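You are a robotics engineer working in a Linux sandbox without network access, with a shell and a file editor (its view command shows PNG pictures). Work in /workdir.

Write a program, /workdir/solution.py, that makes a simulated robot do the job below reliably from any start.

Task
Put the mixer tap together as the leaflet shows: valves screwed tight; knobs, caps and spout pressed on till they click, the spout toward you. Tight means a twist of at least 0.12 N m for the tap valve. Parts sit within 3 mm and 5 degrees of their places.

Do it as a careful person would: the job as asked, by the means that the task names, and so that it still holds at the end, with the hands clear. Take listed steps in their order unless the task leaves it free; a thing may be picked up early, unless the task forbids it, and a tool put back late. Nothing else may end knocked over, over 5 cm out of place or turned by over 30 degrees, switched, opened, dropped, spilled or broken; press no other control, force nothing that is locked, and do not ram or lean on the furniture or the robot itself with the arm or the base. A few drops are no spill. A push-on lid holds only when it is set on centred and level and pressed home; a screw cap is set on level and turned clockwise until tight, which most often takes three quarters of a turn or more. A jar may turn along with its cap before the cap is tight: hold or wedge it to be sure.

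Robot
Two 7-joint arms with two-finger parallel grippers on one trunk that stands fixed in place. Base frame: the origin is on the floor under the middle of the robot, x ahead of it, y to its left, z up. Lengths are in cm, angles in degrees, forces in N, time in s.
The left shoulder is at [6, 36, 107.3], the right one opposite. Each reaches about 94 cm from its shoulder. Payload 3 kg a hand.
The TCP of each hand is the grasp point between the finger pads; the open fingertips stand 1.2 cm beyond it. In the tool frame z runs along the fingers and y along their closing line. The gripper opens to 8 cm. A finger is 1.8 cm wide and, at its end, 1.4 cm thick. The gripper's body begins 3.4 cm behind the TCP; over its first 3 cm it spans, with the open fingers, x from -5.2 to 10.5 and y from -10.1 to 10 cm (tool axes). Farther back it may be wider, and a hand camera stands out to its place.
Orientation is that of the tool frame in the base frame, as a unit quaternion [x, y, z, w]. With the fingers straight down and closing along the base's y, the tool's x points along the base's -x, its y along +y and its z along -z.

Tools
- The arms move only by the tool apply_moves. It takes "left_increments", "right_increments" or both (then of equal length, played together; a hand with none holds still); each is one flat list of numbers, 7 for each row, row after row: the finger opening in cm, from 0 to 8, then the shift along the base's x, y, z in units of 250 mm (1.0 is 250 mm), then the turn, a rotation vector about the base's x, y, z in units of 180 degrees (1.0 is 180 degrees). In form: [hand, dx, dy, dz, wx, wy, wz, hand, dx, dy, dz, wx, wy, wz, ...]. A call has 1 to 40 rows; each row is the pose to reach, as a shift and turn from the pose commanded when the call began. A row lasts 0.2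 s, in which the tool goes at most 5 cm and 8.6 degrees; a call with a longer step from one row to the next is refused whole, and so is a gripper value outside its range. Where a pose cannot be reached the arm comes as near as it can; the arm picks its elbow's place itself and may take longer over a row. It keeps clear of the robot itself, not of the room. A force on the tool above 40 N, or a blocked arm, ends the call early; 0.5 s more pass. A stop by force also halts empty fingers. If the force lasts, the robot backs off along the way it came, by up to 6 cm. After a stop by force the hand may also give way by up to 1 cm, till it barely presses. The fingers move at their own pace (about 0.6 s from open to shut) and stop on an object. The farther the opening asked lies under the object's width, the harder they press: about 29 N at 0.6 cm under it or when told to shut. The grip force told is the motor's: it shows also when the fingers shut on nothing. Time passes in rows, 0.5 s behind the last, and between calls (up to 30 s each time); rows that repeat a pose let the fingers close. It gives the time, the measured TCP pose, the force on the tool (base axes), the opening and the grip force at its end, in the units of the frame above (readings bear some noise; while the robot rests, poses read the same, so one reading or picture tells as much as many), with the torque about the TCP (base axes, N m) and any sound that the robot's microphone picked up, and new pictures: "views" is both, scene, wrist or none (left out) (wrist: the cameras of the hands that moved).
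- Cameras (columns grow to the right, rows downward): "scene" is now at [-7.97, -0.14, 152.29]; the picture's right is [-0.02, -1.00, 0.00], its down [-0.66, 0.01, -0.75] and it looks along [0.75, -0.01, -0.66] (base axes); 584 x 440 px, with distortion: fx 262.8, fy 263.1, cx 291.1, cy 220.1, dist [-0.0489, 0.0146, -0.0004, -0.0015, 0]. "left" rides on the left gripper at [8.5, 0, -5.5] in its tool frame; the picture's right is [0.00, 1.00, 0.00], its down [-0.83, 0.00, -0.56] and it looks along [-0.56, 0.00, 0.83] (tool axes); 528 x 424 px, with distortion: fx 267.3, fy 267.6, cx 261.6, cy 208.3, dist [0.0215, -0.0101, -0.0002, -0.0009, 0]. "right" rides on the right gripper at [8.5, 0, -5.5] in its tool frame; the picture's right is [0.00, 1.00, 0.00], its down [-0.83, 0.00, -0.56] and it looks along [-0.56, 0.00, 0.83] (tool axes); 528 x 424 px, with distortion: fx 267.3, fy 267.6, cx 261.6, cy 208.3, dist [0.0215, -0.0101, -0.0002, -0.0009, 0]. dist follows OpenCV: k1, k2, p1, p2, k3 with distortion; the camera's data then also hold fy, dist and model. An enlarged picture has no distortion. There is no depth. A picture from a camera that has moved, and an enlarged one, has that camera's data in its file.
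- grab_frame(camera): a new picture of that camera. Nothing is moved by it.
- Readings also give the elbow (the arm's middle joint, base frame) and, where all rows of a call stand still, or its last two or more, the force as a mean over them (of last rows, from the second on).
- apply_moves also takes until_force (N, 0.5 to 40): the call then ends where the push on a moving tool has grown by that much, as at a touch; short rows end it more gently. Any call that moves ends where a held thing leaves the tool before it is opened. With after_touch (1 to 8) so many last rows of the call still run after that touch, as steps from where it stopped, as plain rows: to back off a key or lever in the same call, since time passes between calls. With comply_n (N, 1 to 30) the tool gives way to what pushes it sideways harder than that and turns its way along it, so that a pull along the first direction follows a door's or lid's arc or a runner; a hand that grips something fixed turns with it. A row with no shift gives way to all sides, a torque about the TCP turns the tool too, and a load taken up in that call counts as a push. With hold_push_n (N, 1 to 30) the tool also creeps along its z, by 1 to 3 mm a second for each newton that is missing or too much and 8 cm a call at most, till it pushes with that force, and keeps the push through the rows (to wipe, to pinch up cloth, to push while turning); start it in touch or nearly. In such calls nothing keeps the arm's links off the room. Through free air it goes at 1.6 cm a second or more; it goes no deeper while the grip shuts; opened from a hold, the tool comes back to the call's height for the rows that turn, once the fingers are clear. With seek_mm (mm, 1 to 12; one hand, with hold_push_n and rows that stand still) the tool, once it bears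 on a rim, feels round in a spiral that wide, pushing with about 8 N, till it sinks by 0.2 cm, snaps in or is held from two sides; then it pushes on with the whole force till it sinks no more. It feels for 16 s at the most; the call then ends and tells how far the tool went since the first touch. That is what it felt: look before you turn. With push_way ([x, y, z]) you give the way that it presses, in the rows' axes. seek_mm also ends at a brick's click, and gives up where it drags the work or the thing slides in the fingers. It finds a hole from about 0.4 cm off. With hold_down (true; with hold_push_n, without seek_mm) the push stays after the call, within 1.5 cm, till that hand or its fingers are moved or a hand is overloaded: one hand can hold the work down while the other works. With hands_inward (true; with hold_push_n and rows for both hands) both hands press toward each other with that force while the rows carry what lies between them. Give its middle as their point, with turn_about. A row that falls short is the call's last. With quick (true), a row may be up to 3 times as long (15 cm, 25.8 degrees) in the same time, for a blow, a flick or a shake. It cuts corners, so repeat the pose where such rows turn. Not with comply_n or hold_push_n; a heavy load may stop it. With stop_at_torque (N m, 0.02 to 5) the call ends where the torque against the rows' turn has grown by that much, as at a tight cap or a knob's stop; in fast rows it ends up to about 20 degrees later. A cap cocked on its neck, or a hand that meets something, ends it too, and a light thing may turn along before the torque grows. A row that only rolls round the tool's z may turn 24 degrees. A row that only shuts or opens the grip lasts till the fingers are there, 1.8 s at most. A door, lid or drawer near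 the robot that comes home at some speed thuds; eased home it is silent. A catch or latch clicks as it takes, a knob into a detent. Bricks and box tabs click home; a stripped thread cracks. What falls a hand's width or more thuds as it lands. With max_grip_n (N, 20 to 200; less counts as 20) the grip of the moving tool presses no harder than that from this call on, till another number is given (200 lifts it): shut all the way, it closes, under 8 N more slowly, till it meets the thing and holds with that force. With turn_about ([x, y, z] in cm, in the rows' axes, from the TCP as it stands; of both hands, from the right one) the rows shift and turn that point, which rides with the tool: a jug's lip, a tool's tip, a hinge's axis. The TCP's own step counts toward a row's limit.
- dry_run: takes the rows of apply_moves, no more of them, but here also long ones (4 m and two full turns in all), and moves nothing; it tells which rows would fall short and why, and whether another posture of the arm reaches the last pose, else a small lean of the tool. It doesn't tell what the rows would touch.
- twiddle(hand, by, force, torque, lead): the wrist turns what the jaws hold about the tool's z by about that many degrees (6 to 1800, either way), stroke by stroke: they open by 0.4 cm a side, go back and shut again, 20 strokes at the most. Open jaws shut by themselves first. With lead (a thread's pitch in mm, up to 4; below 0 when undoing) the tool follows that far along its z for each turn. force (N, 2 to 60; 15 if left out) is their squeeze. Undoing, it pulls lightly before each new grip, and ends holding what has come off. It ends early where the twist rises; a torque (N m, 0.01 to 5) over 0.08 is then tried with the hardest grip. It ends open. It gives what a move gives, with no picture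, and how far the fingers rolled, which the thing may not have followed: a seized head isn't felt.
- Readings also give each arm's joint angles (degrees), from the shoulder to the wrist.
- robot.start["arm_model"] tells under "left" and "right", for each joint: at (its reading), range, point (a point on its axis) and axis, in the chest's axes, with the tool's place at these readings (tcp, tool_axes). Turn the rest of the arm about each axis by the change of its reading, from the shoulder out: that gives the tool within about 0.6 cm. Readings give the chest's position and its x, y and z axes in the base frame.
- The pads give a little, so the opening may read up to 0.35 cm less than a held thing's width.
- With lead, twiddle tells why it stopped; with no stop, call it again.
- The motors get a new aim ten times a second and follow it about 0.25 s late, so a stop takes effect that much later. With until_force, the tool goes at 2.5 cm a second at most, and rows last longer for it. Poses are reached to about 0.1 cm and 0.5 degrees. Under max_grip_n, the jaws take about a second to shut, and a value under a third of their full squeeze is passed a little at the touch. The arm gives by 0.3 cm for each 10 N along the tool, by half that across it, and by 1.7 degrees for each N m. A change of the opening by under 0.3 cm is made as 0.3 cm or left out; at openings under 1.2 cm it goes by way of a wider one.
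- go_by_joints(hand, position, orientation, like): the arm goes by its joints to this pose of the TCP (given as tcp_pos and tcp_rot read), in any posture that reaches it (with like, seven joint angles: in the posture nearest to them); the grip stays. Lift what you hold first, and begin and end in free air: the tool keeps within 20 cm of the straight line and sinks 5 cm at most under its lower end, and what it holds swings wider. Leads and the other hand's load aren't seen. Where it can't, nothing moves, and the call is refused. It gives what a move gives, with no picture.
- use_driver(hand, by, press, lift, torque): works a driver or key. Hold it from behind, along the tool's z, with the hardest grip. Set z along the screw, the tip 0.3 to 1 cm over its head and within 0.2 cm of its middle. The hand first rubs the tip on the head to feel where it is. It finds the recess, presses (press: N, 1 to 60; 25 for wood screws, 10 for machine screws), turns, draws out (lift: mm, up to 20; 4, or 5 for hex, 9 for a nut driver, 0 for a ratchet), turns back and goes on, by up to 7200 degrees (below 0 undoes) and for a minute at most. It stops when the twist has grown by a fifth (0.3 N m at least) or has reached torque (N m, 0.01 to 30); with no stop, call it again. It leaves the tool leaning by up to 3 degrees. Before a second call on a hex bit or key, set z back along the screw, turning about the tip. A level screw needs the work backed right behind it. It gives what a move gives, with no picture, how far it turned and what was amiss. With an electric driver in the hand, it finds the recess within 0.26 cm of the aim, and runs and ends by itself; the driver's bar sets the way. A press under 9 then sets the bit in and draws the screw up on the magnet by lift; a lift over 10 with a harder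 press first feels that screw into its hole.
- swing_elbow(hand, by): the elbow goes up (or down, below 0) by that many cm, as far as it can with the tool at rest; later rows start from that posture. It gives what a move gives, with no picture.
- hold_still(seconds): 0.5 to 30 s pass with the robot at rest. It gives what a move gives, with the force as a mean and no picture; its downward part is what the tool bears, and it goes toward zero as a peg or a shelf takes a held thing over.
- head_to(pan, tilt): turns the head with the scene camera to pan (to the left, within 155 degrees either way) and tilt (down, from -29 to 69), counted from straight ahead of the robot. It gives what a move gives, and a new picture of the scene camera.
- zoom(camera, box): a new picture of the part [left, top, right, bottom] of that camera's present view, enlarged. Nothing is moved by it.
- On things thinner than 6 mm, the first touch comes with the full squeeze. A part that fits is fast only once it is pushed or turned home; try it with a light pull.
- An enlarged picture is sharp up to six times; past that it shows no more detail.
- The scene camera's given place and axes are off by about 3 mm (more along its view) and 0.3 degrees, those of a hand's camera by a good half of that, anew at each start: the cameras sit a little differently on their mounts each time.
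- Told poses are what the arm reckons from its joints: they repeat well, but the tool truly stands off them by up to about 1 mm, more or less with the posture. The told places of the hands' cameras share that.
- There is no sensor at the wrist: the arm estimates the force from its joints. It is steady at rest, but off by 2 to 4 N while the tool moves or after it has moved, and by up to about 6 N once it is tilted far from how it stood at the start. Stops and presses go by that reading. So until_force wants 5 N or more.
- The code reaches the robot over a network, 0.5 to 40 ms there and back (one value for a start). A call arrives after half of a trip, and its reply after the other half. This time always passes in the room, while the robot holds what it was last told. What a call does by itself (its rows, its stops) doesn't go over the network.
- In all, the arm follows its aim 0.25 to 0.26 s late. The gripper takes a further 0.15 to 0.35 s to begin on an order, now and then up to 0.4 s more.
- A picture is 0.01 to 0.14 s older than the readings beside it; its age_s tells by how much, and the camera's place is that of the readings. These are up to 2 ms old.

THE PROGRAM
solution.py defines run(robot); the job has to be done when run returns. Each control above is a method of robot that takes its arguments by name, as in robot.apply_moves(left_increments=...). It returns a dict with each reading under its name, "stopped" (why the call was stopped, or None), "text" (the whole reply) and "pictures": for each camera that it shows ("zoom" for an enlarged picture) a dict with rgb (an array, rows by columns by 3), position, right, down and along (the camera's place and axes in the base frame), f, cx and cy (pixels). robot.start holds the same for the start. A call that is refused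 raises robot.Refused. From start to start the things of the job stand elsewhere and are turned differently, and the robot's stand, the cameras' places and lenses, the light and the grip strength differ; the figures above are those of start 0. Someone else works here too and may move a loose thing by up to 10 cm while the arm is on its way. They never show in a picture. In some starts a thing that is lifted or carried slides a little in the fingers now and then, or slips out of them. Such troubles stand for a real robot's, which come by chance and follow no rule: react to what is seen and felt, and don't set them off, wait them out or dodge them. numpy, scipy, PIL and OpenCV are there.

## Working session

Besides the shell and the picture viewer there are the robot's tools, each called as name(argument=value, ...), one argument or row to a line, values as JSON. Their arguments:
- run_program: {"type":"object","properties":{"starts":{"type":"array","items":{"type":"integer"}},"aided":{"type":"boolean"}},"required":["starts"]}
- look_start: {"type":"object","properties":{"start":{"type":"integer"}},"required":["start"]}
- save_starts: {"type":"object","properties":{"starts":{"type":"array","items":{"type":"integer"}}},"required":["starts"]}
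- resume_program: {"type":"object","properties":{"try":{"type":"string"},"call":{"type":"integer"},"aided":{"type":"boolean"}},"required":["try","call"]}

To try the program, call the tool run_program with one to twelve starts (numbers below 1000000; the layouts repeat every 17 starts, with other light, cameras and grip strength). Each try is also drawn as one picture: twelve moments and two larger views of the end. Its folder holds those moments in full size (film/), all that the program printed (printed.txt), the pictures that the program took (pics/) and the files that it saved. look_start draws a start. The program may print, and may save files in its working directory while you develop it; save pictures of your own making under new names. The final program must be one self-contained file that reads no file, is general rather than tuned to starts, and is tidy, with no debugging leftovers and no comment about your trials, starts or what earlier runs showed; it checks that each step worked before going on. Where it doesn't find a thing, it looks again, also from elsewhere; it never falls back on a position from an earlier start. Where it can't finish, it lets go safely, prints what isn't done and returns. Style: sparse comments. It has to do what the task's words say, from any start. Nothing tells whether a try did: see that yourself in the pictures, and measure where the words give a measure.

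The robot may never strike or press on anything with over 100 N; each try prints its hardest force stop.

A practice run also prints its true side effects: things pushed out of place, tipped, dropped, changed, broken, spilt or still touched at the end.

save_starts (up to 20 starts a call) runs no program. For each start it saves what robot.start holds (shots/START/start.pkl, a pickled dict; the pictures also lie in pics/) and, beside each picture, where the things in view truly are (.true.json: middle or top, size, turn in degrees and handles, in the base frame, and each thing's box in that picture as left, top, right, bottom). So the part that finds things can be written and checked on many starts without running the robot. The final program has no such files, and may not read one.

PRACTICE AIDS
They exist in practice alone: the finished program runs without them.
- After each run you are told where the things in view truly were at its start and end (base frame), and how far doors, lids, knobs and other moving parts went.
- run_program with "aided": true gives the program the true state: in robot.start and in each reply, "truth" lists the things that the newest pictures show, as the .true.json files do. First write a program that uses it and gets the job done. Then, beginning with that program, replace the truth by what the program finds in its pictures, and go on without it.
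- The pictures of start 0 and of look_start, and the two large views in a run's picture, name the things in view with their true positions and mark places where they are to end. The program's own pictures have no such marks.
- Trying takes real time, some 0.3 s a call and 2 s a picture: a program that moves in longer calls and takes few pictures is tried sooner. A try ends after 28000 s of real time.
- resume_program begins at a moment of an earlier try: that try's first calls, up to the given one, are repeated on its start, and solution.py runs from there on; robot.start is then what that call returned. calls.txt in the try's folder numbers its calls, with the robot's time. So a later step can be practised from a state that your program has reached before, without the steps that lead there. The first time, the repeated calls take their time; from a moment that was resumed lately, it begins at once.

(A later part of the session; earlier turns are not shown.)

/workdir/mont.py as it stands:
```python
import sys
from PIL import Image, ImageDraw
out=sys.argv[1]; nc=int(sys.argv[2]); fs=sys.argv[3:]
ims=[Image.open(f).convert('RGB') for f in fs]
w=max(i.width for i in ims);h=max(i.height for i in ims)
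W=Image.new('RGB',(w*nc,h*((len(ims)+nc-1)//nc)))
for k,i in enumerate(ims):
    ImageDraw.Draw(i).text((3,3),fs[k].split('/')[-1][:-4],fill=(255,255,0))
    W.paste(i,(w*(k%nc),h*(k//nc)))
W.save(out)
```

run_program(
  starts=[21,22,23,7,9,11],
  aided=true,
)

```text
start 21: the program ran to its end; ended at 633 s after 274 calls; force stops 2, the hardest at 40 N; side effects: none; picture: runs/031_start21/film.png
truly, at the start (base frame, cm): valve seal middle [75.8, -24.3, 76.4], turned 171.0 degrees; valve seal middle [80.7, -25.1, 76.4], turned 171.0 degrees; spout ring middle [85.7, -25.9, 76.4], turned 171.0 degrees; spout collar middle [73.5, 21.7, 74.6], turned -116.0 degrees; flow insert middle [79.8, 24.4, 74.8], turned -170.0 degrees; washer jumper middle [84.6, -8.0, 75.4], turned -14.0 degrees; valve shroud middle [80.5, 18.6, 76.1], turned -92.0 degrees; washer jumper middle [72.8, -14.3, 75.4], turned 174.0 degrees; valve shroud middle [88.5, 10.2, 76.1], turned -9.0 degrees; tap valve middle [84.5, 30.5, 75.1], turned -117.0 degrees; tap knob middle [62.8, 13.4, 75.5], turned 17.0 degrees; red index cap middle [65.2, 24.0, 74.8], turned -82.0 degrees; tap valve middle [67.7, 2.6, 75.1], turned 134.0 degrees; tap knob middle [69.8, 30.6, 75.5], turned 42.0 degrees; blue index cap middle [78.3, -11.2, 74.8], turned -15.0 degrees; swan-neck spout middle [94.8, -27.4, 83.1], turned 81.0 degrees
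truly, at the end (base frame, cm): valve seal middle [76.0, 12.5, 81.6], turned 147.0 degrees; valve seal middle [76.0, -2.7, 81.6], turned 148.0 degrees; spout ring middle [85.3, -28.4, 76.1], turned 156.0 degrees; spout collar middle [76.0, 4.9, 80.2], turned -117.0 degrees; flow insert middle [76.0, 5.0, 80.6], turned -138.0 degrees; washer jumper middle [76.0, -2.6, 81.6], turned -14.0 degrees; valve shroud middle [80.5, 18.6, 76.1], turned -92.0 degrees; washer jumper middle [75.9, 12.6, 81.6], turned -172.0 degrees; valve shroud middle [88.5, 10.2, 76.1], turned -9.0 degrees; tap valve middle [84.5, 30.5, 75.1], turned -117.0 degrees; tap knob middle [62.8, 13.4, 75.5], turned 17.0 degrees; red index cap middle [65.2, 24.0, 74.8], turned -82.0 degrees; tap valve middle [61.1, -21.7, 75.1], turned 89.0 degrees; tap knob middle [69.8, 30.6, 75.5], turned 42.0 degrees; blue index cap middle [78.3, -11.2, 74.8], turned -15.0 degrees; swan-neck spout middle [93.1, -33.4, 83.1], turned 72.0 degrees
Trying again: the flow insert doesn't go on.
Trying again: the flow insert doesn't go on.
Trying again: the valve seal is no longer where it was.
Trying again: the spout ring can't be got at.
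Trying again: the spout ring can't be got at.
Trying again: the spout ring can't be got at.
Trying again: the spout ring can't be got at.
Trying again: the spout ring can't be got at.
Stopped: the spout ring can't be got at.
Not fitted: spout ring, tap valve, tap valve, valve shroud, valve shroud, tap knob, tap knob, red index cap, blue index cap, swan-neck spout.

start 22: the program ran to its end; ended at 1381 s after 541 calls; force stops 0; side effects: none; picture: runs/031_start22/film.png
truly, at the start (base frame, cm): valve seal middle [72.2, -17.1, 76.4], turned 165.0 degrees; valve seal middle [77.0, -18.4, 76.4], turned 165.0 degrees; spout ring middle [81.8, -19.6, 76.4], turned 165.0 degrees; spout collar middle [66.0, 12.5, 74.6], turned 93.0 degrees; flow insert middle [88.0, 26.0, 74.8], turned 102.0 degrees; washer jumper middle [61.9, -7.9, 75.4], turned -129.0 degrees; valve shroud middle [85.7, 33.6, 76.1], turned 57.0 degrees; washer jumper middle [64.2, -22.4, 75.4], turned 102.0 degrees; valve shroud middle [62.9, -14.2, 76.1], turned -141.0 degrees; tap valve middle [64.7, 33.4, 75.1], turned 57.0 degrees; tap knob middle [83.1, 10.6, 75.5], turned 59.0 degrees; red index cap middle [62.8, 19.4, 74.8], turned -121.0 degrees; tap valve middle [65.7, -2.1, 75.1], turned 102.0 degrees; tap knob middle [58.9, 45.6, 75.5], turned 153.0 degrees; blue index cap middle [61.1, 3.0, 74.8], turned 96.0 degrees; swan-neck spout middle [90.8, -22.0, 83.1], turned 75.0 degrees
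truly, at the end (base frame, cm): valve seal middle [76.0, -2.7, 81.6], turned -167.0 degrees; valve seal middle [76.0, 12.6, 81.6], turned -169.0 degrees; spout ring middle [76.0, 5.0, 84.0], turned -148.0 degrees; spout collar middle [76.1, 5.0, 80.2], turned 93.0 degrees; flow insert middle [76.0, 5.0, 80.6], turned 86.0 degrees; washer jumper middle [76.0, 12.6, 81.6], turned -99.0 degrees; valve shroud middle [76.1, 12.5, 81.7], turned 56.0 degrees; valve shroud middle [76.0, -2.6, 81.7], turned -111.0 degrees; tap valve middle [76.0, -2.6, 83.3], turned 103.0 degrees; tap knob middle [76.0, 12.6, 85.6], turned 15.0 degrees; red index cap middle [76.0, 12.6, 87.4], turned -121.0 degrees; tap valve middle [76.0, 12.6, 83.3], turned -28.0 degrees; tap knob middle [76.0, -2.6, 85.5], turned 48.0 degrees; blue index cap middle [76.0, -2.6, 87.3], turned 81.0 degrees; swan-neck spout middle [71.7, 4.9, 90.0], turned -90.0 degrees; igniter button cap middle [61.0, 65.6, 75.6], turned 180.0 degrees
Trying again: the tap valve slipped out of the hand.
Trying again: the valve shroud is no longer where it was.
The tap is assembled.

start 23: the program ran to its end; ended at 1579 s after 643 calls; force stops 1, the hardest at 42 N; side effects: none; picture: runs/031_start23/film.png
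truly, at the start (base frame, cm): valve seal middle [70.6, -24.0, 76.4], turned 171.0 degrees; valve seal middle [75.5, -24.8, 76.4], turned 171.0 degrees; spout ring middle [80.5, -25.5, 76.4], turned 171.0 degrees; spout collar middle [83.1, -14.2, 74.6], turned 142.0 degrees; flow insert middle [58.9, 46.6, 74.8], turned -135.0 degrees; washer jumper middle [66.7, 15.4, 75.4], turned -30.0 degrees; valve shroud middle [67.0, 25.6, 76.1], turned -11.0 degrees; washer jumper middle [62.5, -4.7, 75.4], turned 142.0 degrees; valve shroud middle [87.6, -5.1, 76.1], turned 109.0 degrees; tap valve middle [83.7, 35.3, 75.1], turned 43.0 degrees; tap knob middle [73.0, 32.6, 75.5], turned 157.0 degrees; red index cap middle [86.6, 22.4, 74.8], turned 174.0 degrees; tap valve middle [62.3, 7.7, 75.1], turned -136.0 degrees; tap knob middle [79.9, 24.2, 75.5], turned 142.0 degrees; blue index cap middle [55.3, -4.6, 74.7], turned -144.0 degrees; swan-neck spout middle [89.6, -27.0, 83.1], turned 81.0 degrees
truly, at the end (base frame, cm): spout collar middle [76.0, 5.0, 80.2], turned 141.0 degrees; flow insert middle [76.0, 5.0, 80.6], turned -166.0 degrees; washer jumper middle [76.1, -2.6, 81.6], turned -45.0 degrees; valve shroud middle [76.0, 12.5, 81.7], turned 19.0 degrees; washer jumper middle [76.0, 12.7, 81.6], turned 160.0 degrees; valve shroud middle [76.0, -2.6, 81.7], turned 138.0 degrees; tap valve middle [76.0, -2.6, 83.3], turned 67.0 degrees; tap knob middle [76.0, 12.6, 85.5], turned 141.0 degrees; red index cap middle [76.0, 12.6, 87.3], turned 175.0 degrees; tap valve middle [76.0, 12.6, 83.3], turned 120.0 degrees; tap knob middle [76.0, -2.6, 85.6], turned 171.0 degrees; blue index cap middle [76.0, -2.6, 87.3], turned -156.0 degrees; swan-neck spout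 middle [63.8, 1.4, 83.8], turned 116.0 degrees; igniter button cap middle [61.0, 65.6, 75.6], turned 180.0 degrees; hob knob middle [61.2, 55.2, 75.2], turned -110.0 degrees; battery middle [61.0, 74.2, 76.5], turned -180.0 degrees
Trying again: the jaws didn't close on the washer jumper.
Trying again: the washer jumper is no longer where it was.
Trying again: the valve seal is no longer where it was.
Trying again: the tap valve slipped out of the hand.
Trying again: the right hand didn't get there.
Trying again: the swan-neck spout doesn't go on.
Trying again: the swan-neck spout doesn't go on.
Trying again: the swan-neck spout doesn't go on.
Trying again: the swan-neck spout doesn't go on.
Stopped: the swan-neck spout doesn't go on.
Not fitted: swan-neck spout.

start 7: the program ran to its end; ended at 1064 s after 451 calls; force stops 0; side effects: none; picture: runs/031_start7/film.png
truly, at the start (base frame, cm): valve seal middle [65.7, -21.3, 76.4], turned 166.0 degrees; valve seal middle [70.6, -22.5, 76.4], turned 166.0 degrees; spout ring middle [75.5, -23.7, 76.4], turned 166.0 degrees; spout collar middle [68.2, -11.0, 74.6], turned 11.0 degrees; flow insert middle [68.1, 33.8, 74.8], turned 31.0 degrees; washer jumper middle [61.6, 33.2, 75.4], turned -77.0 degrees; valve shroud middle [81.8, 19.3, 76.1], turned 1.0 degrees; washer jumper middle [84.4, -1.4, 75.4], turned -11.0 degrees; valve shroud middle [57.9, -28.3, 76.1], turned 169.0 degrees; tap valve middle [60.8, 44.5, 75.1], turned -41.0 degrees; tap knob middle [75.2, 29.6, 75.5], turned 140.0 degrees; red index cap middle [66.8, 8.0, 74.8], turned 108.0 degrees; tap valve middle [78.3, -11.6, 75.1], turned 77.0 degrees; tap knob middle [64.4, 0.8, 75.5], turned 59.0 degrees;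 blue index cap middle [87.1, -8.9, 74.8], turned 11.0 degrees; swan-neck spout middle [84.5, -25.8, 83.1], turned 76.0 degrees
truly, at the end (base frame, cm): spout ring middle [76.0, 5.0, 84.0], turned -151.0 degrees; spout collar middle [76.0, 5.0, 80.2], turned -108.0 degrees; flow insert middle [76.0, 4.9, 80.6], turned 16.0 degrees; washer jumper middle [76.0, 12.5, 81.6], turned -95.0 degrees; valve shroud middle [76.0, 12.5, 81.7], turned 1.0 degrees; washer jumper middle [76.0, -2.6, 81.6], turned -10.0 degrees; valve shroud middle [76.0, -2.6, 81.7], turned -177.0 degrees; tap valve middle [76.0, -2.6, 83.3], turned 121.0 degrees; tap knob middle [76.0, 12.6, 85.5], turned 109.0 degrees; red index cap middle [76.0, 12.6, 87.3], turned 109.0 degrees; tap valve middle [76.0, 12.6, 83.3], turned -165.0 degrees; tap knob middle [76.0, -2.6, 85.6], turned 89.0 degrees; blue index cap middle [76.0, -2.6, 87.4], turned 26.0 degrees; swan-neck spout middle [59.2, -3.1, 75.0], turned -144.0 degrees; igniter button cap middle [61.0, 65.6, 75.6], turned 180.0 degrees; hob knob middle [61.2, 55.2, 75.2], turned -110.0 degrees
Trying again: no free way for the right hand.
Trying again: no free way for the right hand.
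Trying again: no free way for the right hand.
Trying again: no free way for the right hand.
Trying again: no free way for the right hand.
Stopped: no free way for the right hand.
Not fitted: swan-neck spout.

start 9: the program ran to its end; ended at 1170 s after 473 calls; force stops 0; side effects: none; picture: runs/031_start9/film.png
truly, at the start (base frame, cm): valve seal middle [71.8, -36.2, 76.4], turned 177.0 degrees; valve seal middle [76.8, -36.4, 76.4], turned 177.0 degrees; spout ring middle [81.8, -36.7, 76.4], turned 177.0 degrees; spout collar middle [60.1, -20.3, 74.6], turned 59.0 degrees; flow insert middle [63.4, -13.4, 74.8], turned -61.0 degrees; washer jumper middle [59.2, 4.9, 75.4], turned 29.0 degrees; valve shroud middle [75.4, 15.8, 76.1], turned -143.0 degrees; washer jumper middle [61.0, -35.9, 75.4], turned 126.0 degrees; valve shroud middle [83.8, -21.3, 76.1], turned -160.0 degrees; tap valve middle [64.1, 24.0, 75.1], turned -35.0 degrees; tap knob middle [86.3, -4.2, 75.5], turned 67.0 degrees; red index cap middle [60.1, 16.2, 74.8], turned -169.0 degrees; tap valve middle [69.1, 1.0, 75.3], turned 32.0 degrees; tap knob middle [67.4, 16.9, 75.5], turned 72.0 degrees; blue index cap middle [64.6, -7.1, 74.8], turned 86.0 degrees; swan-neck spout middle [91.1, -37.1, 83.1], turned 87.0 degrees
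truly, at the end (base frame, cm): spout ring middle [76.0, -5.0, 84.0], turned 163.0 degrees; spout collar middle [76.0, -5.0, 80.2], turned 44.0 degrees; flow insert middle [76.0, -5.0, 80.6], turned -46.0 degrees; washer jumper middle [76.0, -12.6, 81.6], turned 1.0 degrees; valve shroud middle [76.0, -12.7, 81.7], turned 126.0 degrees; valve shroud middle [76.0, 2.5, 81.7], turned -144.0 degrees; tap valve middle [76.0, 2.6, 83.3], turned 91.0 degrees; tap knob middle [76.0, 2.6, 85.6], turned 119.0 degrees; red index cap middle [76.0, 2.6, 87.3], turned 174.0 degrees; tap valve middle [76.0, -12.6, 83.3], turned 68.0 degrees; tap knob middle [76.0, -12.6, 85.6], turned 13.0 degrees; blue index cap middle [76.0, -12.6, 87.3], turned 72.0 degrees; swan-neck spout middle [71.7, -5.0, 90.0], turned -90.0 degrees; battery middle [61.0, 64.2, 76.5], turned 180.0 degrees; igniter button cap middle [61.0, 55.6, 75.6], turned 180.0 degrees; hob knob middle [61.2, 45.2, 75.2], turned -110.0 degrees
Trying again: the tap valve is no longer where it was.
The tap is assembled.

start 11: the program ran to its end; ended at 987 s after 304 calls; force stops 1, the hardest at 40 N; side effects: none; picture: runs/031_start11/film.png
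truly, at the start (base frame, cm): valve seal middle [62.0, -24.4, 76.4], turned -171.0 degrees; valve seal middle [67.0, -23.6, 76.4], turned -171.0 degrees; spout ring middle [71.9, -22.9, 76.4], turned -171.0 degrees; spout collar middle [61.6, -7.5, 74.6], turned -95.0 degrees; flow insert middle [68.4, -10.4, 74.8], turned -55.0 degrees; washer jumper middle [62.8, 15.6, 75.4], turned 13.0 degrees; valve shroud middle [87.8, 20.1, 76.1], turned 152.0 degrees; washer jumper middle [67.4, 8.6, 75.4], turned 75.0 degrees; valve shroud middle [83.0, 5.4, 76.1], turned -69.0 degrees; tap valve middle [61.8, 32.4, 75.1], turned -79.0 degrees; tap knob middle [78.6, 24.6, 75.5], turned -176.0 degrees; red index cap middle [63.5, 20.2, 74.8], turned 68.0 degrees; tap valve middle [61.6, 4.4, 75.1], turned -38.0 degrees; tap knob middle [71.8, 35.1, 75.5], turned -140.0 degrees; blue index cap middle [85.3, -1.4, 74.8], turned -44.0 degrees; swan-neck spout middle [81.1, -21.5, 83.1], turned 99.0 degrees
truly, at the end (base frame, cm): valve seal middle [61.0, -11.4, 74.2], turned -169.0 degrees; valve seal middle [66.8, -23.6, 76.2], turned 175.0 degrees; spout collar middle [76.1, 5.0, 80.2], turned -83.0 degrees; flow insert middle [76.0, 5.0, 80.6], turned -39.0 degrees; washer jumper middle [76.0, 12.6, 81.6], turned -7.0 degrees; valve shroud middle [87.8, 20.1, 76.1], turned 152.0 degrees; washer jumper middle [76.0, -2.6, 81.6], turned 76.0 degrees; valve shroud middle [82.9, 3.8, 76.1], turned -80.0 degrees; tap valve middle [61.8, 32.4, 75.1], turned -79.0 degrees; tap knob middle [78.6, 24.6, 75.5], turned -176.0 degrees; red index cap middle [63.5, 20.2, 74.8], turned 68.0 degrees; tap valve middle [61.6, 4.4, 75.1], turned -38.0 degrees; tap knob middle [71.8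, 35.1, 75.5], turned -140.0 degrees; swan-neck spout middle [81.2, -21.6, 83.1], turned 103.0 degrees; igniter button cap middle [61.0, 65.6, 75.6], turned 180.0 degrees; hob knob middle [61.2, 55.2, 75.2], turned -110.0 degrees
Trying again: the jaws didn't close on the valve shroud.
Trying again: the valve shroud is no longer where it was.
Trying again: the jaws didn't close on the blue index cap.
Trying again: the jaws didn't close on the blue index cap.
Trying again: the blue index cap is no longer where it was.
Trying again: the spout collar has turned in the hand.
Trying again: the washer jumper is no longer where it was.
Trying again: the jaws didn't close on the valve seal.
Trying again: the jaws didn't close on the valve seal.
Trying again: the valve seal is no longer where it was.
Trying again: the valve seal can't be got at.
Trying again: the valve seal can't be got at.
Stopped: the valve seal can't be got at.
Not fitted: valve seal, valve seal, spout ring, tap valve, tap valve, valve shroud, valve shroud, tap knob, tap knob, red index cap, blue index cap, swan-neck spout.
```

```bash
cd /workdir && python an.py 031_start21 031_start7 031_start9 031_start22
```

```text
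031_start21  spout ring inf None q=[0, 3] mb=629 t=623 real=1221 cpu=479
  29 later tap valve inf inf
  32 aside tap valve 34.27
  46 slid [0.03 0.091 0.132]
  56 in ["stopped in row 4 (left hand): the force on the tool changed by as much as was asked; the commanded pose now lies on the row's line, as far along as the tool got"] [0.064 0.019 0.414] -0.121 [-1. 0. -0.9] TRUE d[0.02 0.16 -
  57 event left apply_moves stopped in row 3 (left hand): the force on the tool passed its limit at 40 N (the readings are from after the stop); the commanded pose is now the measured one ['stops so far: 1, the hardest at 40 N', 'st
  58 in ['stops so far: 1, the hardest at 40 N', 'stopped in row 3 (left hand): the force on the tool passed its limit at 40 N (the readings are from after the stop); the commanded pose is now the measured one'] [0.034 0.119 -0.016]
  63 TROUBLE the flow insert doesn't go on
  71 in ['stops so far: 1, the hardest at 40 N', "stopped in row 4 (left hand): the force on the tool changed by as much as was asked; the commanded pose now lies on the row's line, as far along as the tool got"] [0.039 0.019 -0.017
  75 in ['stops so far: 1, the hardest at 40 N', "stopped in row 3 (left hand): the force on the tool changed by as much as was asked; the commanded pose now lies on the row's line, as far along as the tool got"] [0.027 0.052 0.443]
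  76 in ['stops so far: 1, the hardest at 40 N', "stopped in row 3 (left hand): the force on the tool changed by as much as was asked; the commanded pose now lies on the row's line, as far along as the tool got"] [0.027 0.082 0.403]
  79 in ['stops so far: 1, the hardest at 40 N'] [-0.045 -0.05 -0.038] -0.124 [0.3 0.3 2.2] TRUE d[-0.01 0.17 -0.32] tilt 0
  80 in ['stops so far: 1, the hardest at 40 N'] [0.055 0.02 -0.028] -0.124 [-1.6 -0.5 4.4] TRUE d[-0.01 0.11 -0.32] tilt 0
  81 TROUBLE the flow insert doesn't go on
  83 held flow insert 1.64 [0.356 0. 1.747] 0.302 [0.597 0.012 1.754] [-0.101 0.001 -0.995] 0.694 [0.392 0. 1.961] [-0.107 0.001 -0.994] TRUE d[0.11 -0.08 -0.31] tilt 0 x [-0.254 0.961 -0.111]
  84 slid [-0.003 0.012 -0.217]
  95 held spout collar 4.41 [0.057 0. 1.421] 0.196 [0.223 -0.014 1.426] [-0.004 0.005 -1.] 0.562 [0.084 -0.001 1.774] [-0.007 0.003 -1.] TRUE d[0.12 -0.01 -0.44] tilt 0 x [-0.496 0.868 -0.001]
  96 slid [-0.015 0.022 -0.353]
  123 after washer jumper 0.529 0.982 [-0.082 0.034 -1.467] [-0.01 0.001 1.] TRUE d[0.18 -0.06 0.26] tilt 0
  140 event left apply_moves stopped in row 1 (left hand): the force on the tool passed its limit at 40 N (the readings are from after the stop); the commanded pose is now the measured one ['stops so far: 2, the hardest at 40 N', 's
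  153 sight valve seal 0.056 [80.152 -26.133 76.145] [-0.479 -1.097 -0.006] [0. -0. 1.] TRUE d[0.15 -0.87 0.05] tilt 0
  154 TROUBLE the valve seal is no longer where it was
  155 hunt [80.907 -26.03 73.953] ['valve seal', 'spout ring', 'swan-neck spout']
  157 fallen valve seal 0.474 [80.309 -26.935 76.443] 0.0 TRUE d[-0.01 -0.07 -0.04] tilt 0
  160 fallen spout ring 0.412 [85.277 -28.384 76.136] 23.306 TRUE d[0.02 -0.02 -0.04] tilt 23
  165 fallen swan-neck spout 0.439 [93.208 -33.415 82.765] 1.712 TRUE d[0.03 -0.03 0.23] tilt 2
  178 plan spout ring inf None q=[0, 3] mb=629 t=621 real=1218 cpu=477
  179 TROUBLE the spout ring can't be got at
  180 plan spout ring inf None q=[0, 3] mb=629 t=623 real=1219 cpu=478
  181 TROUBLE the spout ring can't be got at
  182 plan spout ring inf None q=[0, 3] mb=629 t=623 real=1220 cpu=478
  183 TROUBLE the spout ring can't be got at
  184 plan spout ring inf None q=[0, 3] mb=629 t=623 real=1220 cpu=478
  185 TROUBLE the spout ring can't be got at
  186 plan spout ring inf None q=[0, 3] mb=629 t=623 real=1221 cpu=479
  187 TROUBLE the spout ring can't be got at
  188 plan spout ring inf None q=[0, 3] mb=629 t=623 real=1221 cpu=479
  189 TROUBLE the spout ring can't be got at
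031_start22 left', 0.0, False) q=[0, -8] mb=568 t=1323 real=1714 cpu=401
  27 hunt [79.015 5.967 74.043] ['tap knob']
  30 later tap valve inf inf
  33 aside tap valve 35.237
  41 later tap knob inf inf
  44 aside tap knob 21.856
  136 held spout ring 2.86 [-0.21 0. 1.243] 0.336 [0.015 0.002 1.253] [0.083 -0.007 -0.997] 0.405 [-0.212 0.004 1.418] [0.111 -0.007 -0.994] TRUE d[-0.22 -0.05 -0.29] tilt 1 x [0.995 -0.002 0.102]
  137 slid [0.016 -0.004 -0.175]
  160 event right apply_moves stopped in row 3 (right hand): the held thing left the tool; the commanded pose is now the measured one ['stopped in row 3 (right hand): the held thing left the tool; the commanded pose is now the measu
  161 TROUBLE the tap valve slipped out of the hand
  162 hunt [61.012 -6.029 74.043] ['tap valve']
  164 fallen tap valve 0.434 [62.931 -4.39 75.125] 108.229 TRUE d[-0.03 -0.01 -0.03] tilt 108
  217 sight valve shroud 0.017 [62.382 -13.294 74.051] [-0.545 0.888 0.] [0. 0. 1.] TRUE d[-0.48 -7.61 -0.05] tilt 0
  218 TROUBLE the valve shroud is no longer where it was
  219 hunt [63.01 -14.03 74.043] ['valve shroud']
  225 fallen valve shroud 0.613 [61.514 -23.773 76.193] 0.0 TRUE d[-0.01 -0.03 -0.09] tilt 0
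  236 held valve shroud 3.92 [0.405 0. 3.184] 0.201 [0.34 0.007 3.192] [-0.099 -0. -0.995] 0.672 [0.441 0.009 3.656] [-0.108 -0.001 -0.994] TRUE d[-0.02 -0.08 -0.49] tilt 0 x [-0.702 -0.705 -0.101]
  237 slid [0.002 0.014 -0.473]
  327 sight swan-neck spout 0.275 [76.84 4.941 82.422] [0.811 -0.008 0.002] [0.005 0.007 1.] TRUE d[-0.63 0.05 -0.2] tilt 2
  331 held swan-neck spout 1.78 [0.644 0. 12.713] 0.146 [0.598 0.007 12.714] [0.014 0.003 -1.] 0.513 [1.609 0.011 12.919] [-0.069 0.003 -0.998] TRUE d[0.58 0.02 -0.28] tilt 3 x [1. -0.004 0.008]
  332 slid [0.967 -0.015 -0.198]
  334 in [] [0.027 -0.011 -1.601] -1.65 [-1.4 3.8 0.2] TRUE d[0.24 -0.05 0.26] tilt 2
  337 after swan-neck spout 0.468 0.985 [-0.09 -0.007 -1.917] [0.001 0.002 1.] TRUE d[0.15 0.05 0.27] tilt 0
031_start7 99999999981, False) q=[0, 1] mb=556 t=1023 real=1309 cpu=235
  29 hunt [79.007 5.975 74.068] ['washer jumper']
  32 later blue index cap 6.575 inf
  33 aside blue index cap 14.951
  80 plan washer jumper 40.891 ('right', 18.533228641846616, False) q=[5, 0] mb=556 t=240 real=352 cpu=91
  156 plan tap valve 36.281 ('left', 101.05305356119158, True) q=[20, 0] mb=556 t=558 real=741 cpu=164
  288 TROUBLE no free way for the right hand
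  290 TROUBLE no free way for the right hand
  292 TROUBLE no free way for the right hand
  294 TROUBLE no free way for the right hand
  296 TROUBLE no free way for the right hand
  298 TROUBLE no free way for the right hand
031_start9 9999999981, False) q=[0, -2] mb=636 t=1122 real=1515 cpu=335
  25 hunt [81.064 -35.973 74.001] ['washer jumper', 'spout ring', 'tap valve', 'valve shroud', 'tap knob']
  27 hunt [78.99 -3.978 74.001] ['washer jumper', 'tap valve', 'valve shroud', 'tap knob']
  30 hunt [77.013 -13.983 74.001] ['washer jumper', 'valve shroud']
  31 hunt [74.967 6.013 74.001] ['washer jumper', 'valve shroud']
  33 hunt [66.934 19.994 74.001] ['washer jumper']
  36 later tap valve inf inf
  39 aside tap valve 50.427
  44 sight tap valve 0.245 [67.168 0.034 75.751] [0.051 0.22 -0.006] [0.845 0.433 -0.313] TRUE d[0.03 -0.01 0.25] tilt 98
  47 replan -0.079 0.25
  50 aside tap valve 49.246
  55 sight tap valve 0.285 [67.07 0.196 75.747] [-0.098 0.162 -0.004] [0.895 0.317 -0.313] TRUE d[0.02 0.09 0.26] tilt 98
  56 replan -0.119 0.375
  59 aside tap valve 43.322
  60 sight tap valve 0.165 [66.861 0.226 75.753] [-0.209 0.03 0.005] [0.891 0.33 -0.313] TRUE d[0.23 0.03 0.25] tilt 98
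  61 TROUBLE the tap valve is no longer where it was
  64 hunt [68.981 -0.001 74.001] ['tap valve']
  66 fallen tap valve 0.307 [69.02 1.096 75.361] 98.072 TRUE d[0.08 -0.1 -0.06] tilt 98
  68 later tap knob 18.797 inf
  71 aside tap knob 21.296
  117 after washer jumper 0.481 0.894 [0.081 0.094 -1.426] [-0.002 -0.009 1.] TRUE d[-0.08 -0.26 0.18] tilt 0
  181 plan tap valve 42.579 ('right', 103.31584840644237, True) q=[0, 7] mb=636 t=681 real=1025 cpu=281
  197 slid [-0.125 -0.222 0.035]
  306 in [] [-0.013 0.006 -1.663] -1.65 [0.5 1.4 0.] TRUE d[0.24 -0.04 0.27] tilt 0
```

```bash
cd /workdir && sed -n '44,95p;126,150p' runs/031_start21/notes.txt | sed -E 's/ +/ /g; s/stops so far: [0-9]+, the hardest at [0-9]+ N//; s/the force on the tool changed by as much as was asked.*got/UNTIL/; s/\(the readings are from.*measured one//' | cut -c1-230
```

```text
44 onward fit 0.018
45 held flow insert 1.64 [0.276 0. 1.887] 0.388 [ 0.212 -0.004 1.884] [-0.116 0. -0.993] 0.679 [0.358 0.005 1.745] [-0.108 -0.002 -0.994] TRUE d[0.08 0.23 0.01] tilt 0 x [ 0.254 0.962 -0.104]
46 slid [0.03 0.091 0.132]
47 mark 0.517 [-0.043 -0.194 0.058]
48 in [] [ 0.05 0.003 -0.036] -0.122 [ 0.2 -0.2 3.1] TRUE d[ 0.01 0.11 -0.12] tilt 0
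49 in [] [ 0.05 0.003 -0.036] -0.122 [-0.5 0.1 5.1] TRUE d[ 0.01 0.11 -0.12] tilt 0
50 held flow insert 1.64 [0.358 0.005 1.745] 0.681 [0.358 0.006 1.745] [-0.108 -0.002 -0.994] 0.683 [0.355 0.006 1.747] [-0.107 -0.002 -0.994] TRUE d[ 0.04 0.16 -0.12] tilt 1 x [ 0.252 0.962 -0.105]
51 mark 0.499 [-0.044 -0.263 0.059]
52 in [] [ 0.022 0.014 -0.006] -0.121 [-0.6 0.3 4.6] TRUE d[ 0.04 0.17 -0.15] tilt 0
53 in [] [ 0.032 0.004 -0.006] -0.121 [-2.1 1.9 8. ] TRUE d[ 0.03 0.17 -0.15] tilt 0
54 held flow insert 1.64 [0.358 0.006 1.745] 0.689 [0.357 0.006 1.745] [-0.108 -0.002 -0.994] 0.693 [0.352 0.006 1.748] [-0.107 -0.002 -0.994] TRUE d[ 0.02 0.19 -0.1 ] tilt 0 x [ 0.252 0.962 -0.107]
55 mark 0.508 [-0.026 -0.243 0.061]
56 in ["stopped in row 4 (left hand): UNTIL"] [0.064 0.019 0.414] -0.121 [-1. 0. -0.9] TRUE d[ 0.02 0.16 -0.07] tilt 0
57 event left apply_moves stopped in row 3 (left hand): the force on the tool passed its limit at 40 N '] [75.91 4.58 85.51] 1.64
58 in ['', 'stopped in row 3 (left hand): the force on the tool passed its limit at 40 N '] [ 0.034 0.119 -0.016] -0.121 [-0.3 2.9 1.7] TRUE d[ 0.05 0.16 -0.14] tilt 0
59 held flow insert 1.64 [0.357 0.006 1.745] 0.687 [0.358 0.007 1.745] [-0.108 -0.002 -0.994] 0.689 [0.355 0.006 1.746] [-0.107 -0.002 -0.994] TRUE d[ 0.06 0.18 -0.13] tilt 0 x [ 0.252 0.962 -0.107]
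60 mark 0.506 [-0.026 -0.242 0.06 ]
61 in [''] [ 0.043 -0.053 -0.016] -0.121 [-1.2 0.8 3.2] TRUE d[ 0.07 0.2 -0.14] tilt 0
62 in [''] [ 0.003 0.017 -0.026] -0.121 [-1.4 1.1 3.6] TRUE d[ 0.01 0.13 -0.13] tilt 0
63 TROUBLE the flow insert doesn't go on
64 onward fit 0.018
65 held flow insert 1.64 [0.358 0. 1.745] 0.673 [0.357 0.003 1.746] [-0.108 -0.001 -0.994] 0.68 [0.35 0.004 1.751] [-0.108 -0.002 -0.994] TRUE d[ 0.01 0.1 -0.05] tilt 0 x [ 0.003 0.995 -0.105]
66 mark 0.531 [-0.025 -0.24 0.059]
67 in [''] [ 0.049 0.015 -0.027] -0.123 [-1.9 -1.1 2. ] TRUE d[-0. 0.14 -0.13] tilt 0
68 in [''] [-0.031 0.025 -0.027] -0.123 [-1.4 0.7 4.4] TRUE d[ 0.08 0.13 -0.13] tilt 0
69 held flow insert 1.64 [0.357 0.003 1.746] 0.674 [0.357 0.003 1.746] [-0.108 -0.001 -0.994] 0.678 [0.351 0.003 1.75 ] [-0.107 -0.001 -0.994] TRUE d[-0.01 0.16 -0.06] tilt 0 x [ 0.003 0.994 -0.113]
70 mark 0.505 [-0.004 -0.253 0.059]
71 in ['', "stopped in row 4 (left hand): UNTIL"] [ 0.039 0.019 -0.017] -0.124 [-0.9 2.1 2.8] TRUE d[-0.01 0.15 -0.14] tilt 0
72 in [''] [ 0.039 0.019 -0.017] -0.124 [-1.3 1.9 4.9] TRUE d[-0.01 0.15 -0.14] tilt 0
73 held flow insert 1.64 [0.357 0.003 1.746] 0.676 [0.355 0.003 1.746] [-0.108 -0.001 -0.994] 0.681 [0.35 0.003 1.75 ] [-0.107 -0.001 -0.994] TRUE d[-0. 0.13 -0.09] tilt 0 x [ 0.003 0.994 -0.112]
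74 mark 0.507 [-0.022 -0.298 0.06 ]
75 in ['', "stopped in row 3 (left hand): UNTIL"] [0.027 0.052 0.443] -0.124 [-1.3 -0.9 1.3] TRUE d[ 0.02 0.09 -0.09] tilt 0
76 in ['', "stopped in row 3 (left hand): UNTIL"] [0.027 0.082 0.403] -0.124 [-1.4 2.3 0.7] TRUE d[ 0.02 0.15 -0.16] tilt 0
77 held flow insert 1.64 [0.355 0.003 1.746] 0.673 [0.356 0.004 1.747] [-0.108 -0.001 -0.994] 0.678 [0.351 0.004 1.75 ] [-0.108 -0.001 -0.994] TRUE d[ 0.03 0.12 -0.13] tilt 0 x [ 0.003 0.995 -0.105]
78 mark 0.509 [-0.021 -0.226 0.055]
79 in [''] [-0.045 -0.05 -0.038] -0.124 [0.3 0.3 2.2] TRUE d[-0.01 0.17 -0.32] tilt 0
80 in [''] [ 0.055 0.02 -0.028] -0.124 [-1.6 -0.5 4.4] TRUE d[-0.01 0.11 -0.32] tilt 0
81 TROUBLE the flow insert doesn't go on
82 onward fit 0.023
83 held flow insert 1.64 [0.356 0. 1.747] 0.302 [0.597 0.012 1.754] [-0.101 0.001 -0.995] 0.694 [0.392 0. 1.961] [-0.107 0.001 -0.994] TRUE d[ 0.11 -0.08 -0.31] tilt 0 x [-0.254 0.961 -0.111]
84 slid [-0.003 0.012 -0.217]
85 mark 0.521 [ 0.016 -0.25 0.049]
86 in [''] [ 0.043 0.024 -0.274] -0.341 [-2.3 -0.1 2.7] TRUE d[-0.03 0.14 -0.08] tilt 0
87 green 1.0 False TRUE d[0.01 0.27 0.05] tilt 0
88 seated True True True
89 plan spout collar 11.615 ('left', 0.0, False) q=[18, 0] mb=629 t=209 real=336 cpu=80
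90 sight spout collar 0.624 [73.48 21.512 74.079] [ 0.051 -0.023 0.13 ] [-0. 0. 1.] TRUE d[ 0.02 0.19 -0.13] tilt 0
91 neighbour red index cap 0.627 [ 0.004 0.1 -0.002] TRUE d[0.06 0.07 0.1 ] tilt 0
92 down [-0.02 -0.082 0.021] 1.0 [-0.8 1.7 0.7]
93 grip 4.44 4.6 40.1
94 onward fit 10.016
95 held spout collar 4.41 [0.057 0. 1.421] 0.196 [ 0.223 -0.014 1.426] [-0.004 0.005 -1. ] 0.562 [ 0.084 -0.001 1.774] [-0.007 0.003 -1. ] TRUE d[ 0.12 -0.01 -0.44] tilt 0 x [-0.496 0.868 -0.001]
126 fly right True 3.0 [ 8. 36. 27. 72. -28. 61. -141.] [ 10. 30. 0. 73. 0. 78. -140.]
127 flown [ 9. 30. 0. 72. 0. 78. -140.]
128 sight valve seal 0.5 [ 75.742 -24.239 76.182] [-0.096 -0.102 0.032] [ 0. -0. 1.] TRUE d[ 0.06 -0.06 0.02] tilt 0
129 down [-0.012 -0.031 -0.012] 1.0 [ 2.2 -0.3 -0.5]
130 grip 1.27 3.02 39.9
131 onward set down 8.375
132 held valve seal 1.27 [-0.002 0. 1.218] 0.466 [-0.131 -0.004 1.222] [-0.008 -0.002 -1. ] 0.475 [-0.218 -0.005 1.289] [-0.003 -0.003 -1. ] TRUE d[ 0.19 -0.09 0.04] tilt 0 x [ 0.867 -0.499 -0.002]
133 plan valve seal 0.316 ('left', 0.0, False) q=[0, 2] mb=629 t=364 real=564 cpu=150
134 fly right True 3.0 [ 22. 12. 6. 99. -1. 70. -122.] [-34. -30. 0. 142. 0. 67. 0.]
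135 flown [-33. -30. -1. 143. -0. 67. 1.]
136 fly left True 3.0 [-34. -30. -1. 142. -0. 67. 1.] [38. 27. 0. 77. 0. 76. 8.]
137 flown [37. 27. 2. 77. -0. 76. 8.]
138 sight valve seal 0.6 [61.017 -7.185 74.023] [ 0.067 -0.2 0.071] [-0. 0. 1.] TRUE d[-0.02 0.19 -0.02] tilt 0
139 down [ 0.043 -0.055 0.137] 3.0 [-3.3 2.8 5.5]
140 event left apply_moves stopped in row 1 (left hand): the force on the tool passed its limit at 40 N '] [61.02 -7.34 75.29] 3.64
141 grip 1.27 3.02 40.3
142 onward fit 0.321
143 held valve seal 1.27 [0.086 0. 1.266] 0.539 [0.05 0.003 1.269] [-0.002 -0.003 -1. ] 0.563 [-0.07 0.001 1.356] [ 0.007 -0.006 -1. ] TRUE d[-0.08 0.14 -0.07] tilt 1 x [-0.708 0.706 -0.006]
144 mark 0.423 [ 0.057 -0.166 0.024]
145 in [''] [-0.018 -0.039 0.301] 0.33 [-0.1 0.8 -0.6] TRUE d[-0.03 0.13 -0.05] tilt 0
146 after valve seal 0.45 0.809 [ 0.046 -0.093 -0.036] [-0.014 0.019 1. ] TRUE d[-0.1 0.17 0.08] tilt 0
147 seated True True True
148 plan valve seal 3.292 ('right', 0.0, False) q=[4, 0] mb=629 t=420 real=605 cpu=155
149 fly left True 3.0 [ 16. 38. 5. 58. -2. 83. -25.] [-35. -30. -0. 142. 0. 67. 0.]
150 flown [-34. -30. -0. 142. -0. 68. 1.]
```

```bash
cd /workdir && cat sh.py; python sh.py 031_start21 53 54 55 59 s=.7
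```

```text
import sys,glob,cv2,numpy as np
# sh.py run n n n ... : sheet of noted pictures
run=sorted(glob.glob(f'/workdir/runs/{sys.argv[1]}*'))[0]; ims=[]
sc=float([a[2:] for a in sys.argv if a.startswith('s=')][0]) if any(a.startswith('s=') for a in sys.argv) else .7
for a in sys.argv[2:]:
    if a.startswith('s='): continue
    fs=sorted(glob.glob(f'{run}/n{int(a):03d}_*.jpg')) if a.isdigit() else [f for k in range(int(a.split('-')[0]),int(a.split('-')[1])+1) for f in glob.glob(f'{run}/n{k:03d}_*.jpg')] if a[0].isdigit() else sorted(glob.glob(f'{run}/n*{a}*.jpg'))
    for f in fs:
        im=cv2.imread(f); n=max(1,round(im.shape[1]/540)); w=im.shape[1]//n
        for k in range(n):
            t=cv2.resize(im[:,k*w:(k+1)*w],(int(528*sc),int(425*sc)),interpolation=cv2.INTER_AREA); cv2.putText(t,f.split('/')[-1][1:-4],(3,13),0,.45,(0,255,255),1,cv2.LINE_AA); ims.append(t)
nc=min(len(ims),max(1,int(1600/(528*sc))))
while len(ims)%nc: ims.append(0*ims[0])
cv2.imwrite('/workdir/tmp/a.png',np.vstack([np.hstack(ims[i:i+nc]) for i in range(0,len(ims),nc)]))
```

View /workdir/tmp/a.png

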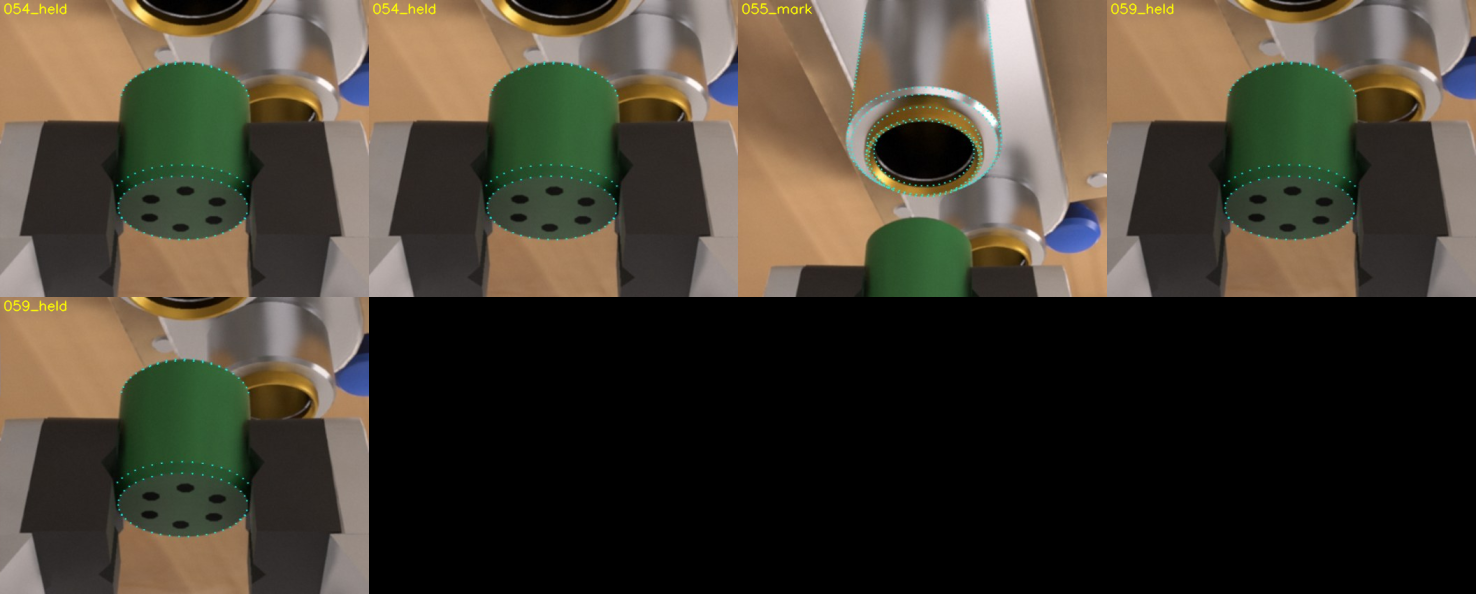

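```bash
cd /workdir && ls runs/031_start21 | head -5; ls runs/031_start21/film runs/031_start21/pics | head -30; sed -n '124,132p;150,153p' runs/031_start21/notes.txt | cut -c1-200; awk 'NR>=195 && NR<=250' runs/031_start21/calls.txt | cut -c1-150
```

```text
calls.txt
film
film.png
n001_mount.jpg
n002_mount.jpg
runs/031_start21/film:
00_0s.png
01_17s.png
02_42s.png
03_87s.png
04_122s.png
05_163s.png
06_202s.png
07_243s.png
08_329s.png
09_406s.png
10_548s.png
11_633s.png

runs/031_start21/pics:
000_left.json
000_left.png
000_right.json
000_right.png
000_scene.json
000_scene.png
003_zoom.json
003_zoom.png
004_zoom.json
004_zoom.png
008_zoom.json
008_zoom.png
011_zoom.json
011_zoom.png
012_zoom.json
124 seated True True True
125 plan valve seal 11.376 ('right', 0.0, False) q=[0, 21] mb=629 t=300 real=472 cpu=120
126 fly right True 3.0 [   8.   36.   27.   72.  -28.   61. -141.] [  10.   30.    0.   73.    0.   78. -140.]
127 flown [   9.   30.    0.   72.    0.   78. -140.]
128 sight valve seal 0.5 [ 75.742 -24.239  76.182] [-0.096 -0.102  0.032] [ 0. -0.  1.] TRUE d[ 0.06 -0.06  0.02] tilt 0
129 down [-0.012 -0.031 -0.012] 1.0 [ 2.2 -0.3 -0.5]
130 grip 1.27 3.02 39.9
131 onward set down 8.375
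132 held valve seal 1.27 [-0.002  0.     1.218] 0.466 [-0.131 -0.004  1.222] [-0.008 -0.002 -1.   ] 0.475 [-0.218 -0.005  1.289] [-0.003 -0.003 -1.   ] TRUE d[ 0.19 -0.09  0.04] tilt 0 x [ 0.867 -0.49
150 flown [-34. -30.  -0. 142.  -0.  68.   1.]
151 fly right True 3.0 [-34. -30.  -1. 142.  -1.  68.   1.] [ 8. 43.  0. 54.  0. 84.  8.]
152 flown [ 7. 43.  2. 53. -1. 84.  9.]
153 sight valve seal 0.056 [ 80.152 -26.133  76.145] [-0.479 -1.097 -0.006] [ 0. -0.  1.] TRUE d[ 0.15 -0.87  0.05] tilt 0
195 361.6 s apply_moves
196 363.1 s apply_moves
197 364.0 s apply_moves
198 384.9 s apply_moves
199 388.5 s go_by_joints
200 390.1 s apply_moves
201 392.6 s apply_moves
202 396.0 s go_by_joints
203 399.6 s apply_moves
204 399.6 s zoom
205 400.8 s apply_moves
206 403.1 s apply_moves
207 404.0 s apply_moves
208 405.5 s apply_moves
209 406.6 s apply_moves
210 411.2 s apply_moves
211 411.2 s zoom
212 411.8 s zoom
213 412.9 s apply_moves
214 414.8 s apply_moves
215 415.9 s apply_moves
216 417.1 s apply_moves
217 418.6 s apply_moves
218 419.9 s apply_moves
219 419.9 s zoom
220 423.6 s apply_moves
221 426.8 s go_by_joints
222 428.4 s apply_moves
223 430.5 s apply_moves
224 433.8 s go_by_joints
225 436.4 s apply_moves
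226 436.4 s zoom
227 437.9 s apply_moves
228 443.2 s apply_moves
229 443.3 s zoom
230 476.4 s apply_moves
231 476.4 s zoom
232 481.9 s apply_moves
233 481.9 s zoom
234 487.4 s apply_moves
235 488.7 s apply_moves
236 488.7 s zoom
237 508.7 s apply_moves
238 508.7 s zoom
239 514.5 s apply_moves
240 514.5 s zoom
241 520.5 s apply_moves
242 521.8 s apply_moves
243 521.8 s zoom
244 547.6 s apply_moves
245 547.6 s zoom
246 553.5 s apply_moves
247 554.8 s apply_moves
248 554.8 s zoom
249 557.9 s apply_moves
250 564.5 s go_by_joints
```

```bash
cd /workdir && python sh.py 031_start21 128 132 153 155 s=.7
```

```text
(no output)
```

View /workdir/tmp/a.png

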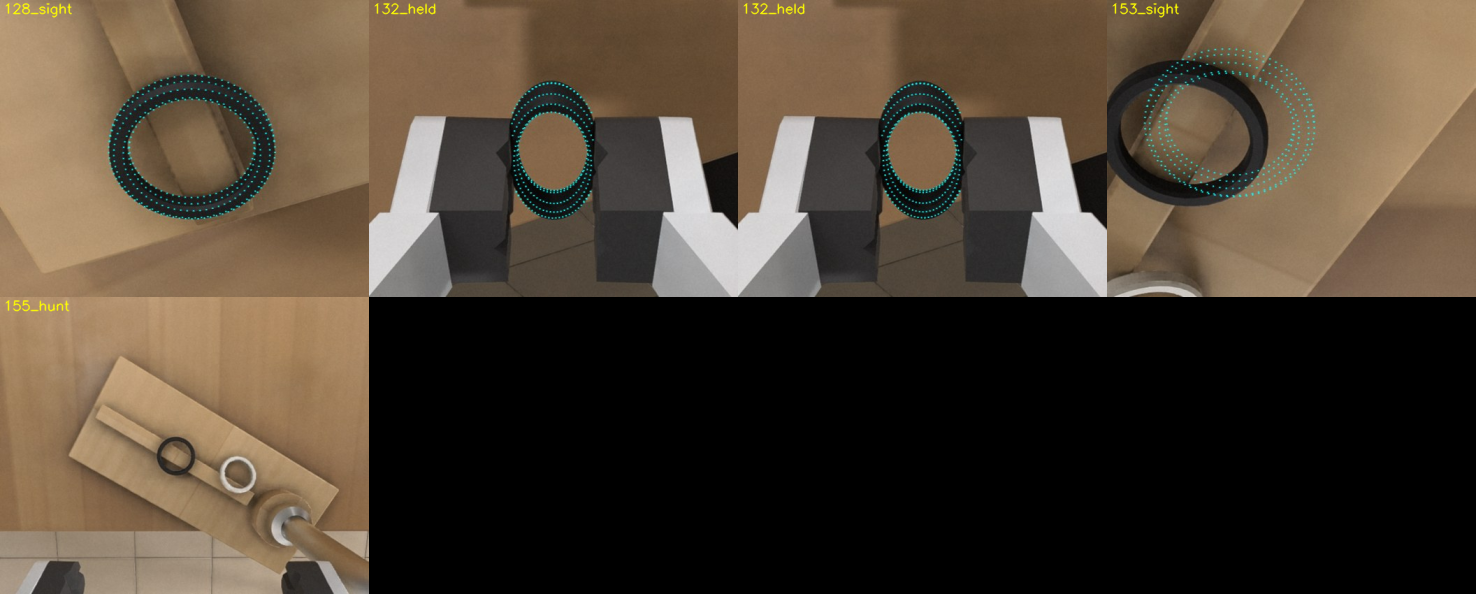

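```bash
cd /workdir && grep -n "found\|survey\| tap " runs/031_start21/notes.txt | cut -c1-160 | head -22; python mont.py tmp/a.png 3 runs/031_start21/film/07_243s.png runs/031_start21/film/08_329s.png runs/031_start21/film/09_406s.png; python -c "
import cv2; print(cv2.imread('/workdir/tmp/a.png').shape)"; awk 'NR>=183 && NR<=196' runs/031_start21/calls.txt
```

```text
11:11 tap 0.415 [75.948  4.999 73.357] [75.977  4.981 73.953] -0.129 [array([75.974,  4.928, 73.966]), array([75.993,  5.028, 73.985])]
12:12 found flow insert 0.744 [79.604 24.246 73.951] [0. 0. 1.]
13:13 found red index cap 0.743 [65.132 23.832 73.95 ] [0. 0. 1.]
14:14 found valve shroud 0.591 [80.39  18.522 73.949] [0. 0. 1.]
15:15 found valve seal 0.567 [ 80.727 -24.934  76.151] [ 0. -0.  1.]
16:16 found spout collar 0.557 [73.429 21.534 73.949] [0. 0. 1.]
17:17 found valve shroud 0.54 [88.271 10.2   73.95 ] [0. 0. 1.]
18:18 found washer jumper 0.538 [ 72.897 -14.146  73.952] [-0.  0.  1.]
19:19 found blue index cap 0.515 [ 78.249 -11.067  73.951] [0. 0. 1.]
20:20 found spout ring 0.513 [ 85.687 -25.734  76.152] [ 0. -0.  1.]
21:21 found tap knob 0.505 [62.871 13.347 73.949] [0. 0. 1.]
22:22 found tap knob 0.496 [69.718 30.437 73.95 ] [0. 0. 1.]
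23:23 found valve seal 0.464 [ 75.839 -24.137  76.15 ] [ 0. -0.  1.]
24:24 found tap valve 0.456 [69.211  1.101 75.707] [-0.662  0.681 -0.313]
25:25 found tap valve 0.413 [85.18  32.15  75.708] [-0.417 -0.853 -0.313]
26:26 found swan-neck spout 0.351 [ 90.305 -26.501  75.155] [ 0.057 -0.007  0.998]
27:27 found washer jumper 0.331 [84.576 -7.928 73.952] [-0.  0.  1.]
28:28 survey []
29:29 later tap valve inf inf
32:32 aside tap valve 34.27
37:37 sight tap valve 0.449 [69.158  0.907 75.773] [-0.053 -0.194  0.066] [-0.66   0.683 -0.313] TRUE d[0.03 0.16 0.03] tilt 108
158:158 found valve seal 0.474 [ 80.309 -26.935  76.243] [-0.  0.  1.]
(400, 1920, 3)
183 330.9 s go_by_joints
184 334.4 s apply_moves
185 334.4 s zoom
186 335.6 s apply_moves
187 337.9 s apply_moves
188 339.4 s apply_moves
189 340.5 s apply_moves
190 341.6 s apply_moves
191 355.6 s apply_moves
192 355.6 s zoom
193 358.1 s apply_moves
194 360.1 s apply_moves
195 361.6 s apply_moves
196 363.1 s apply_moves
```

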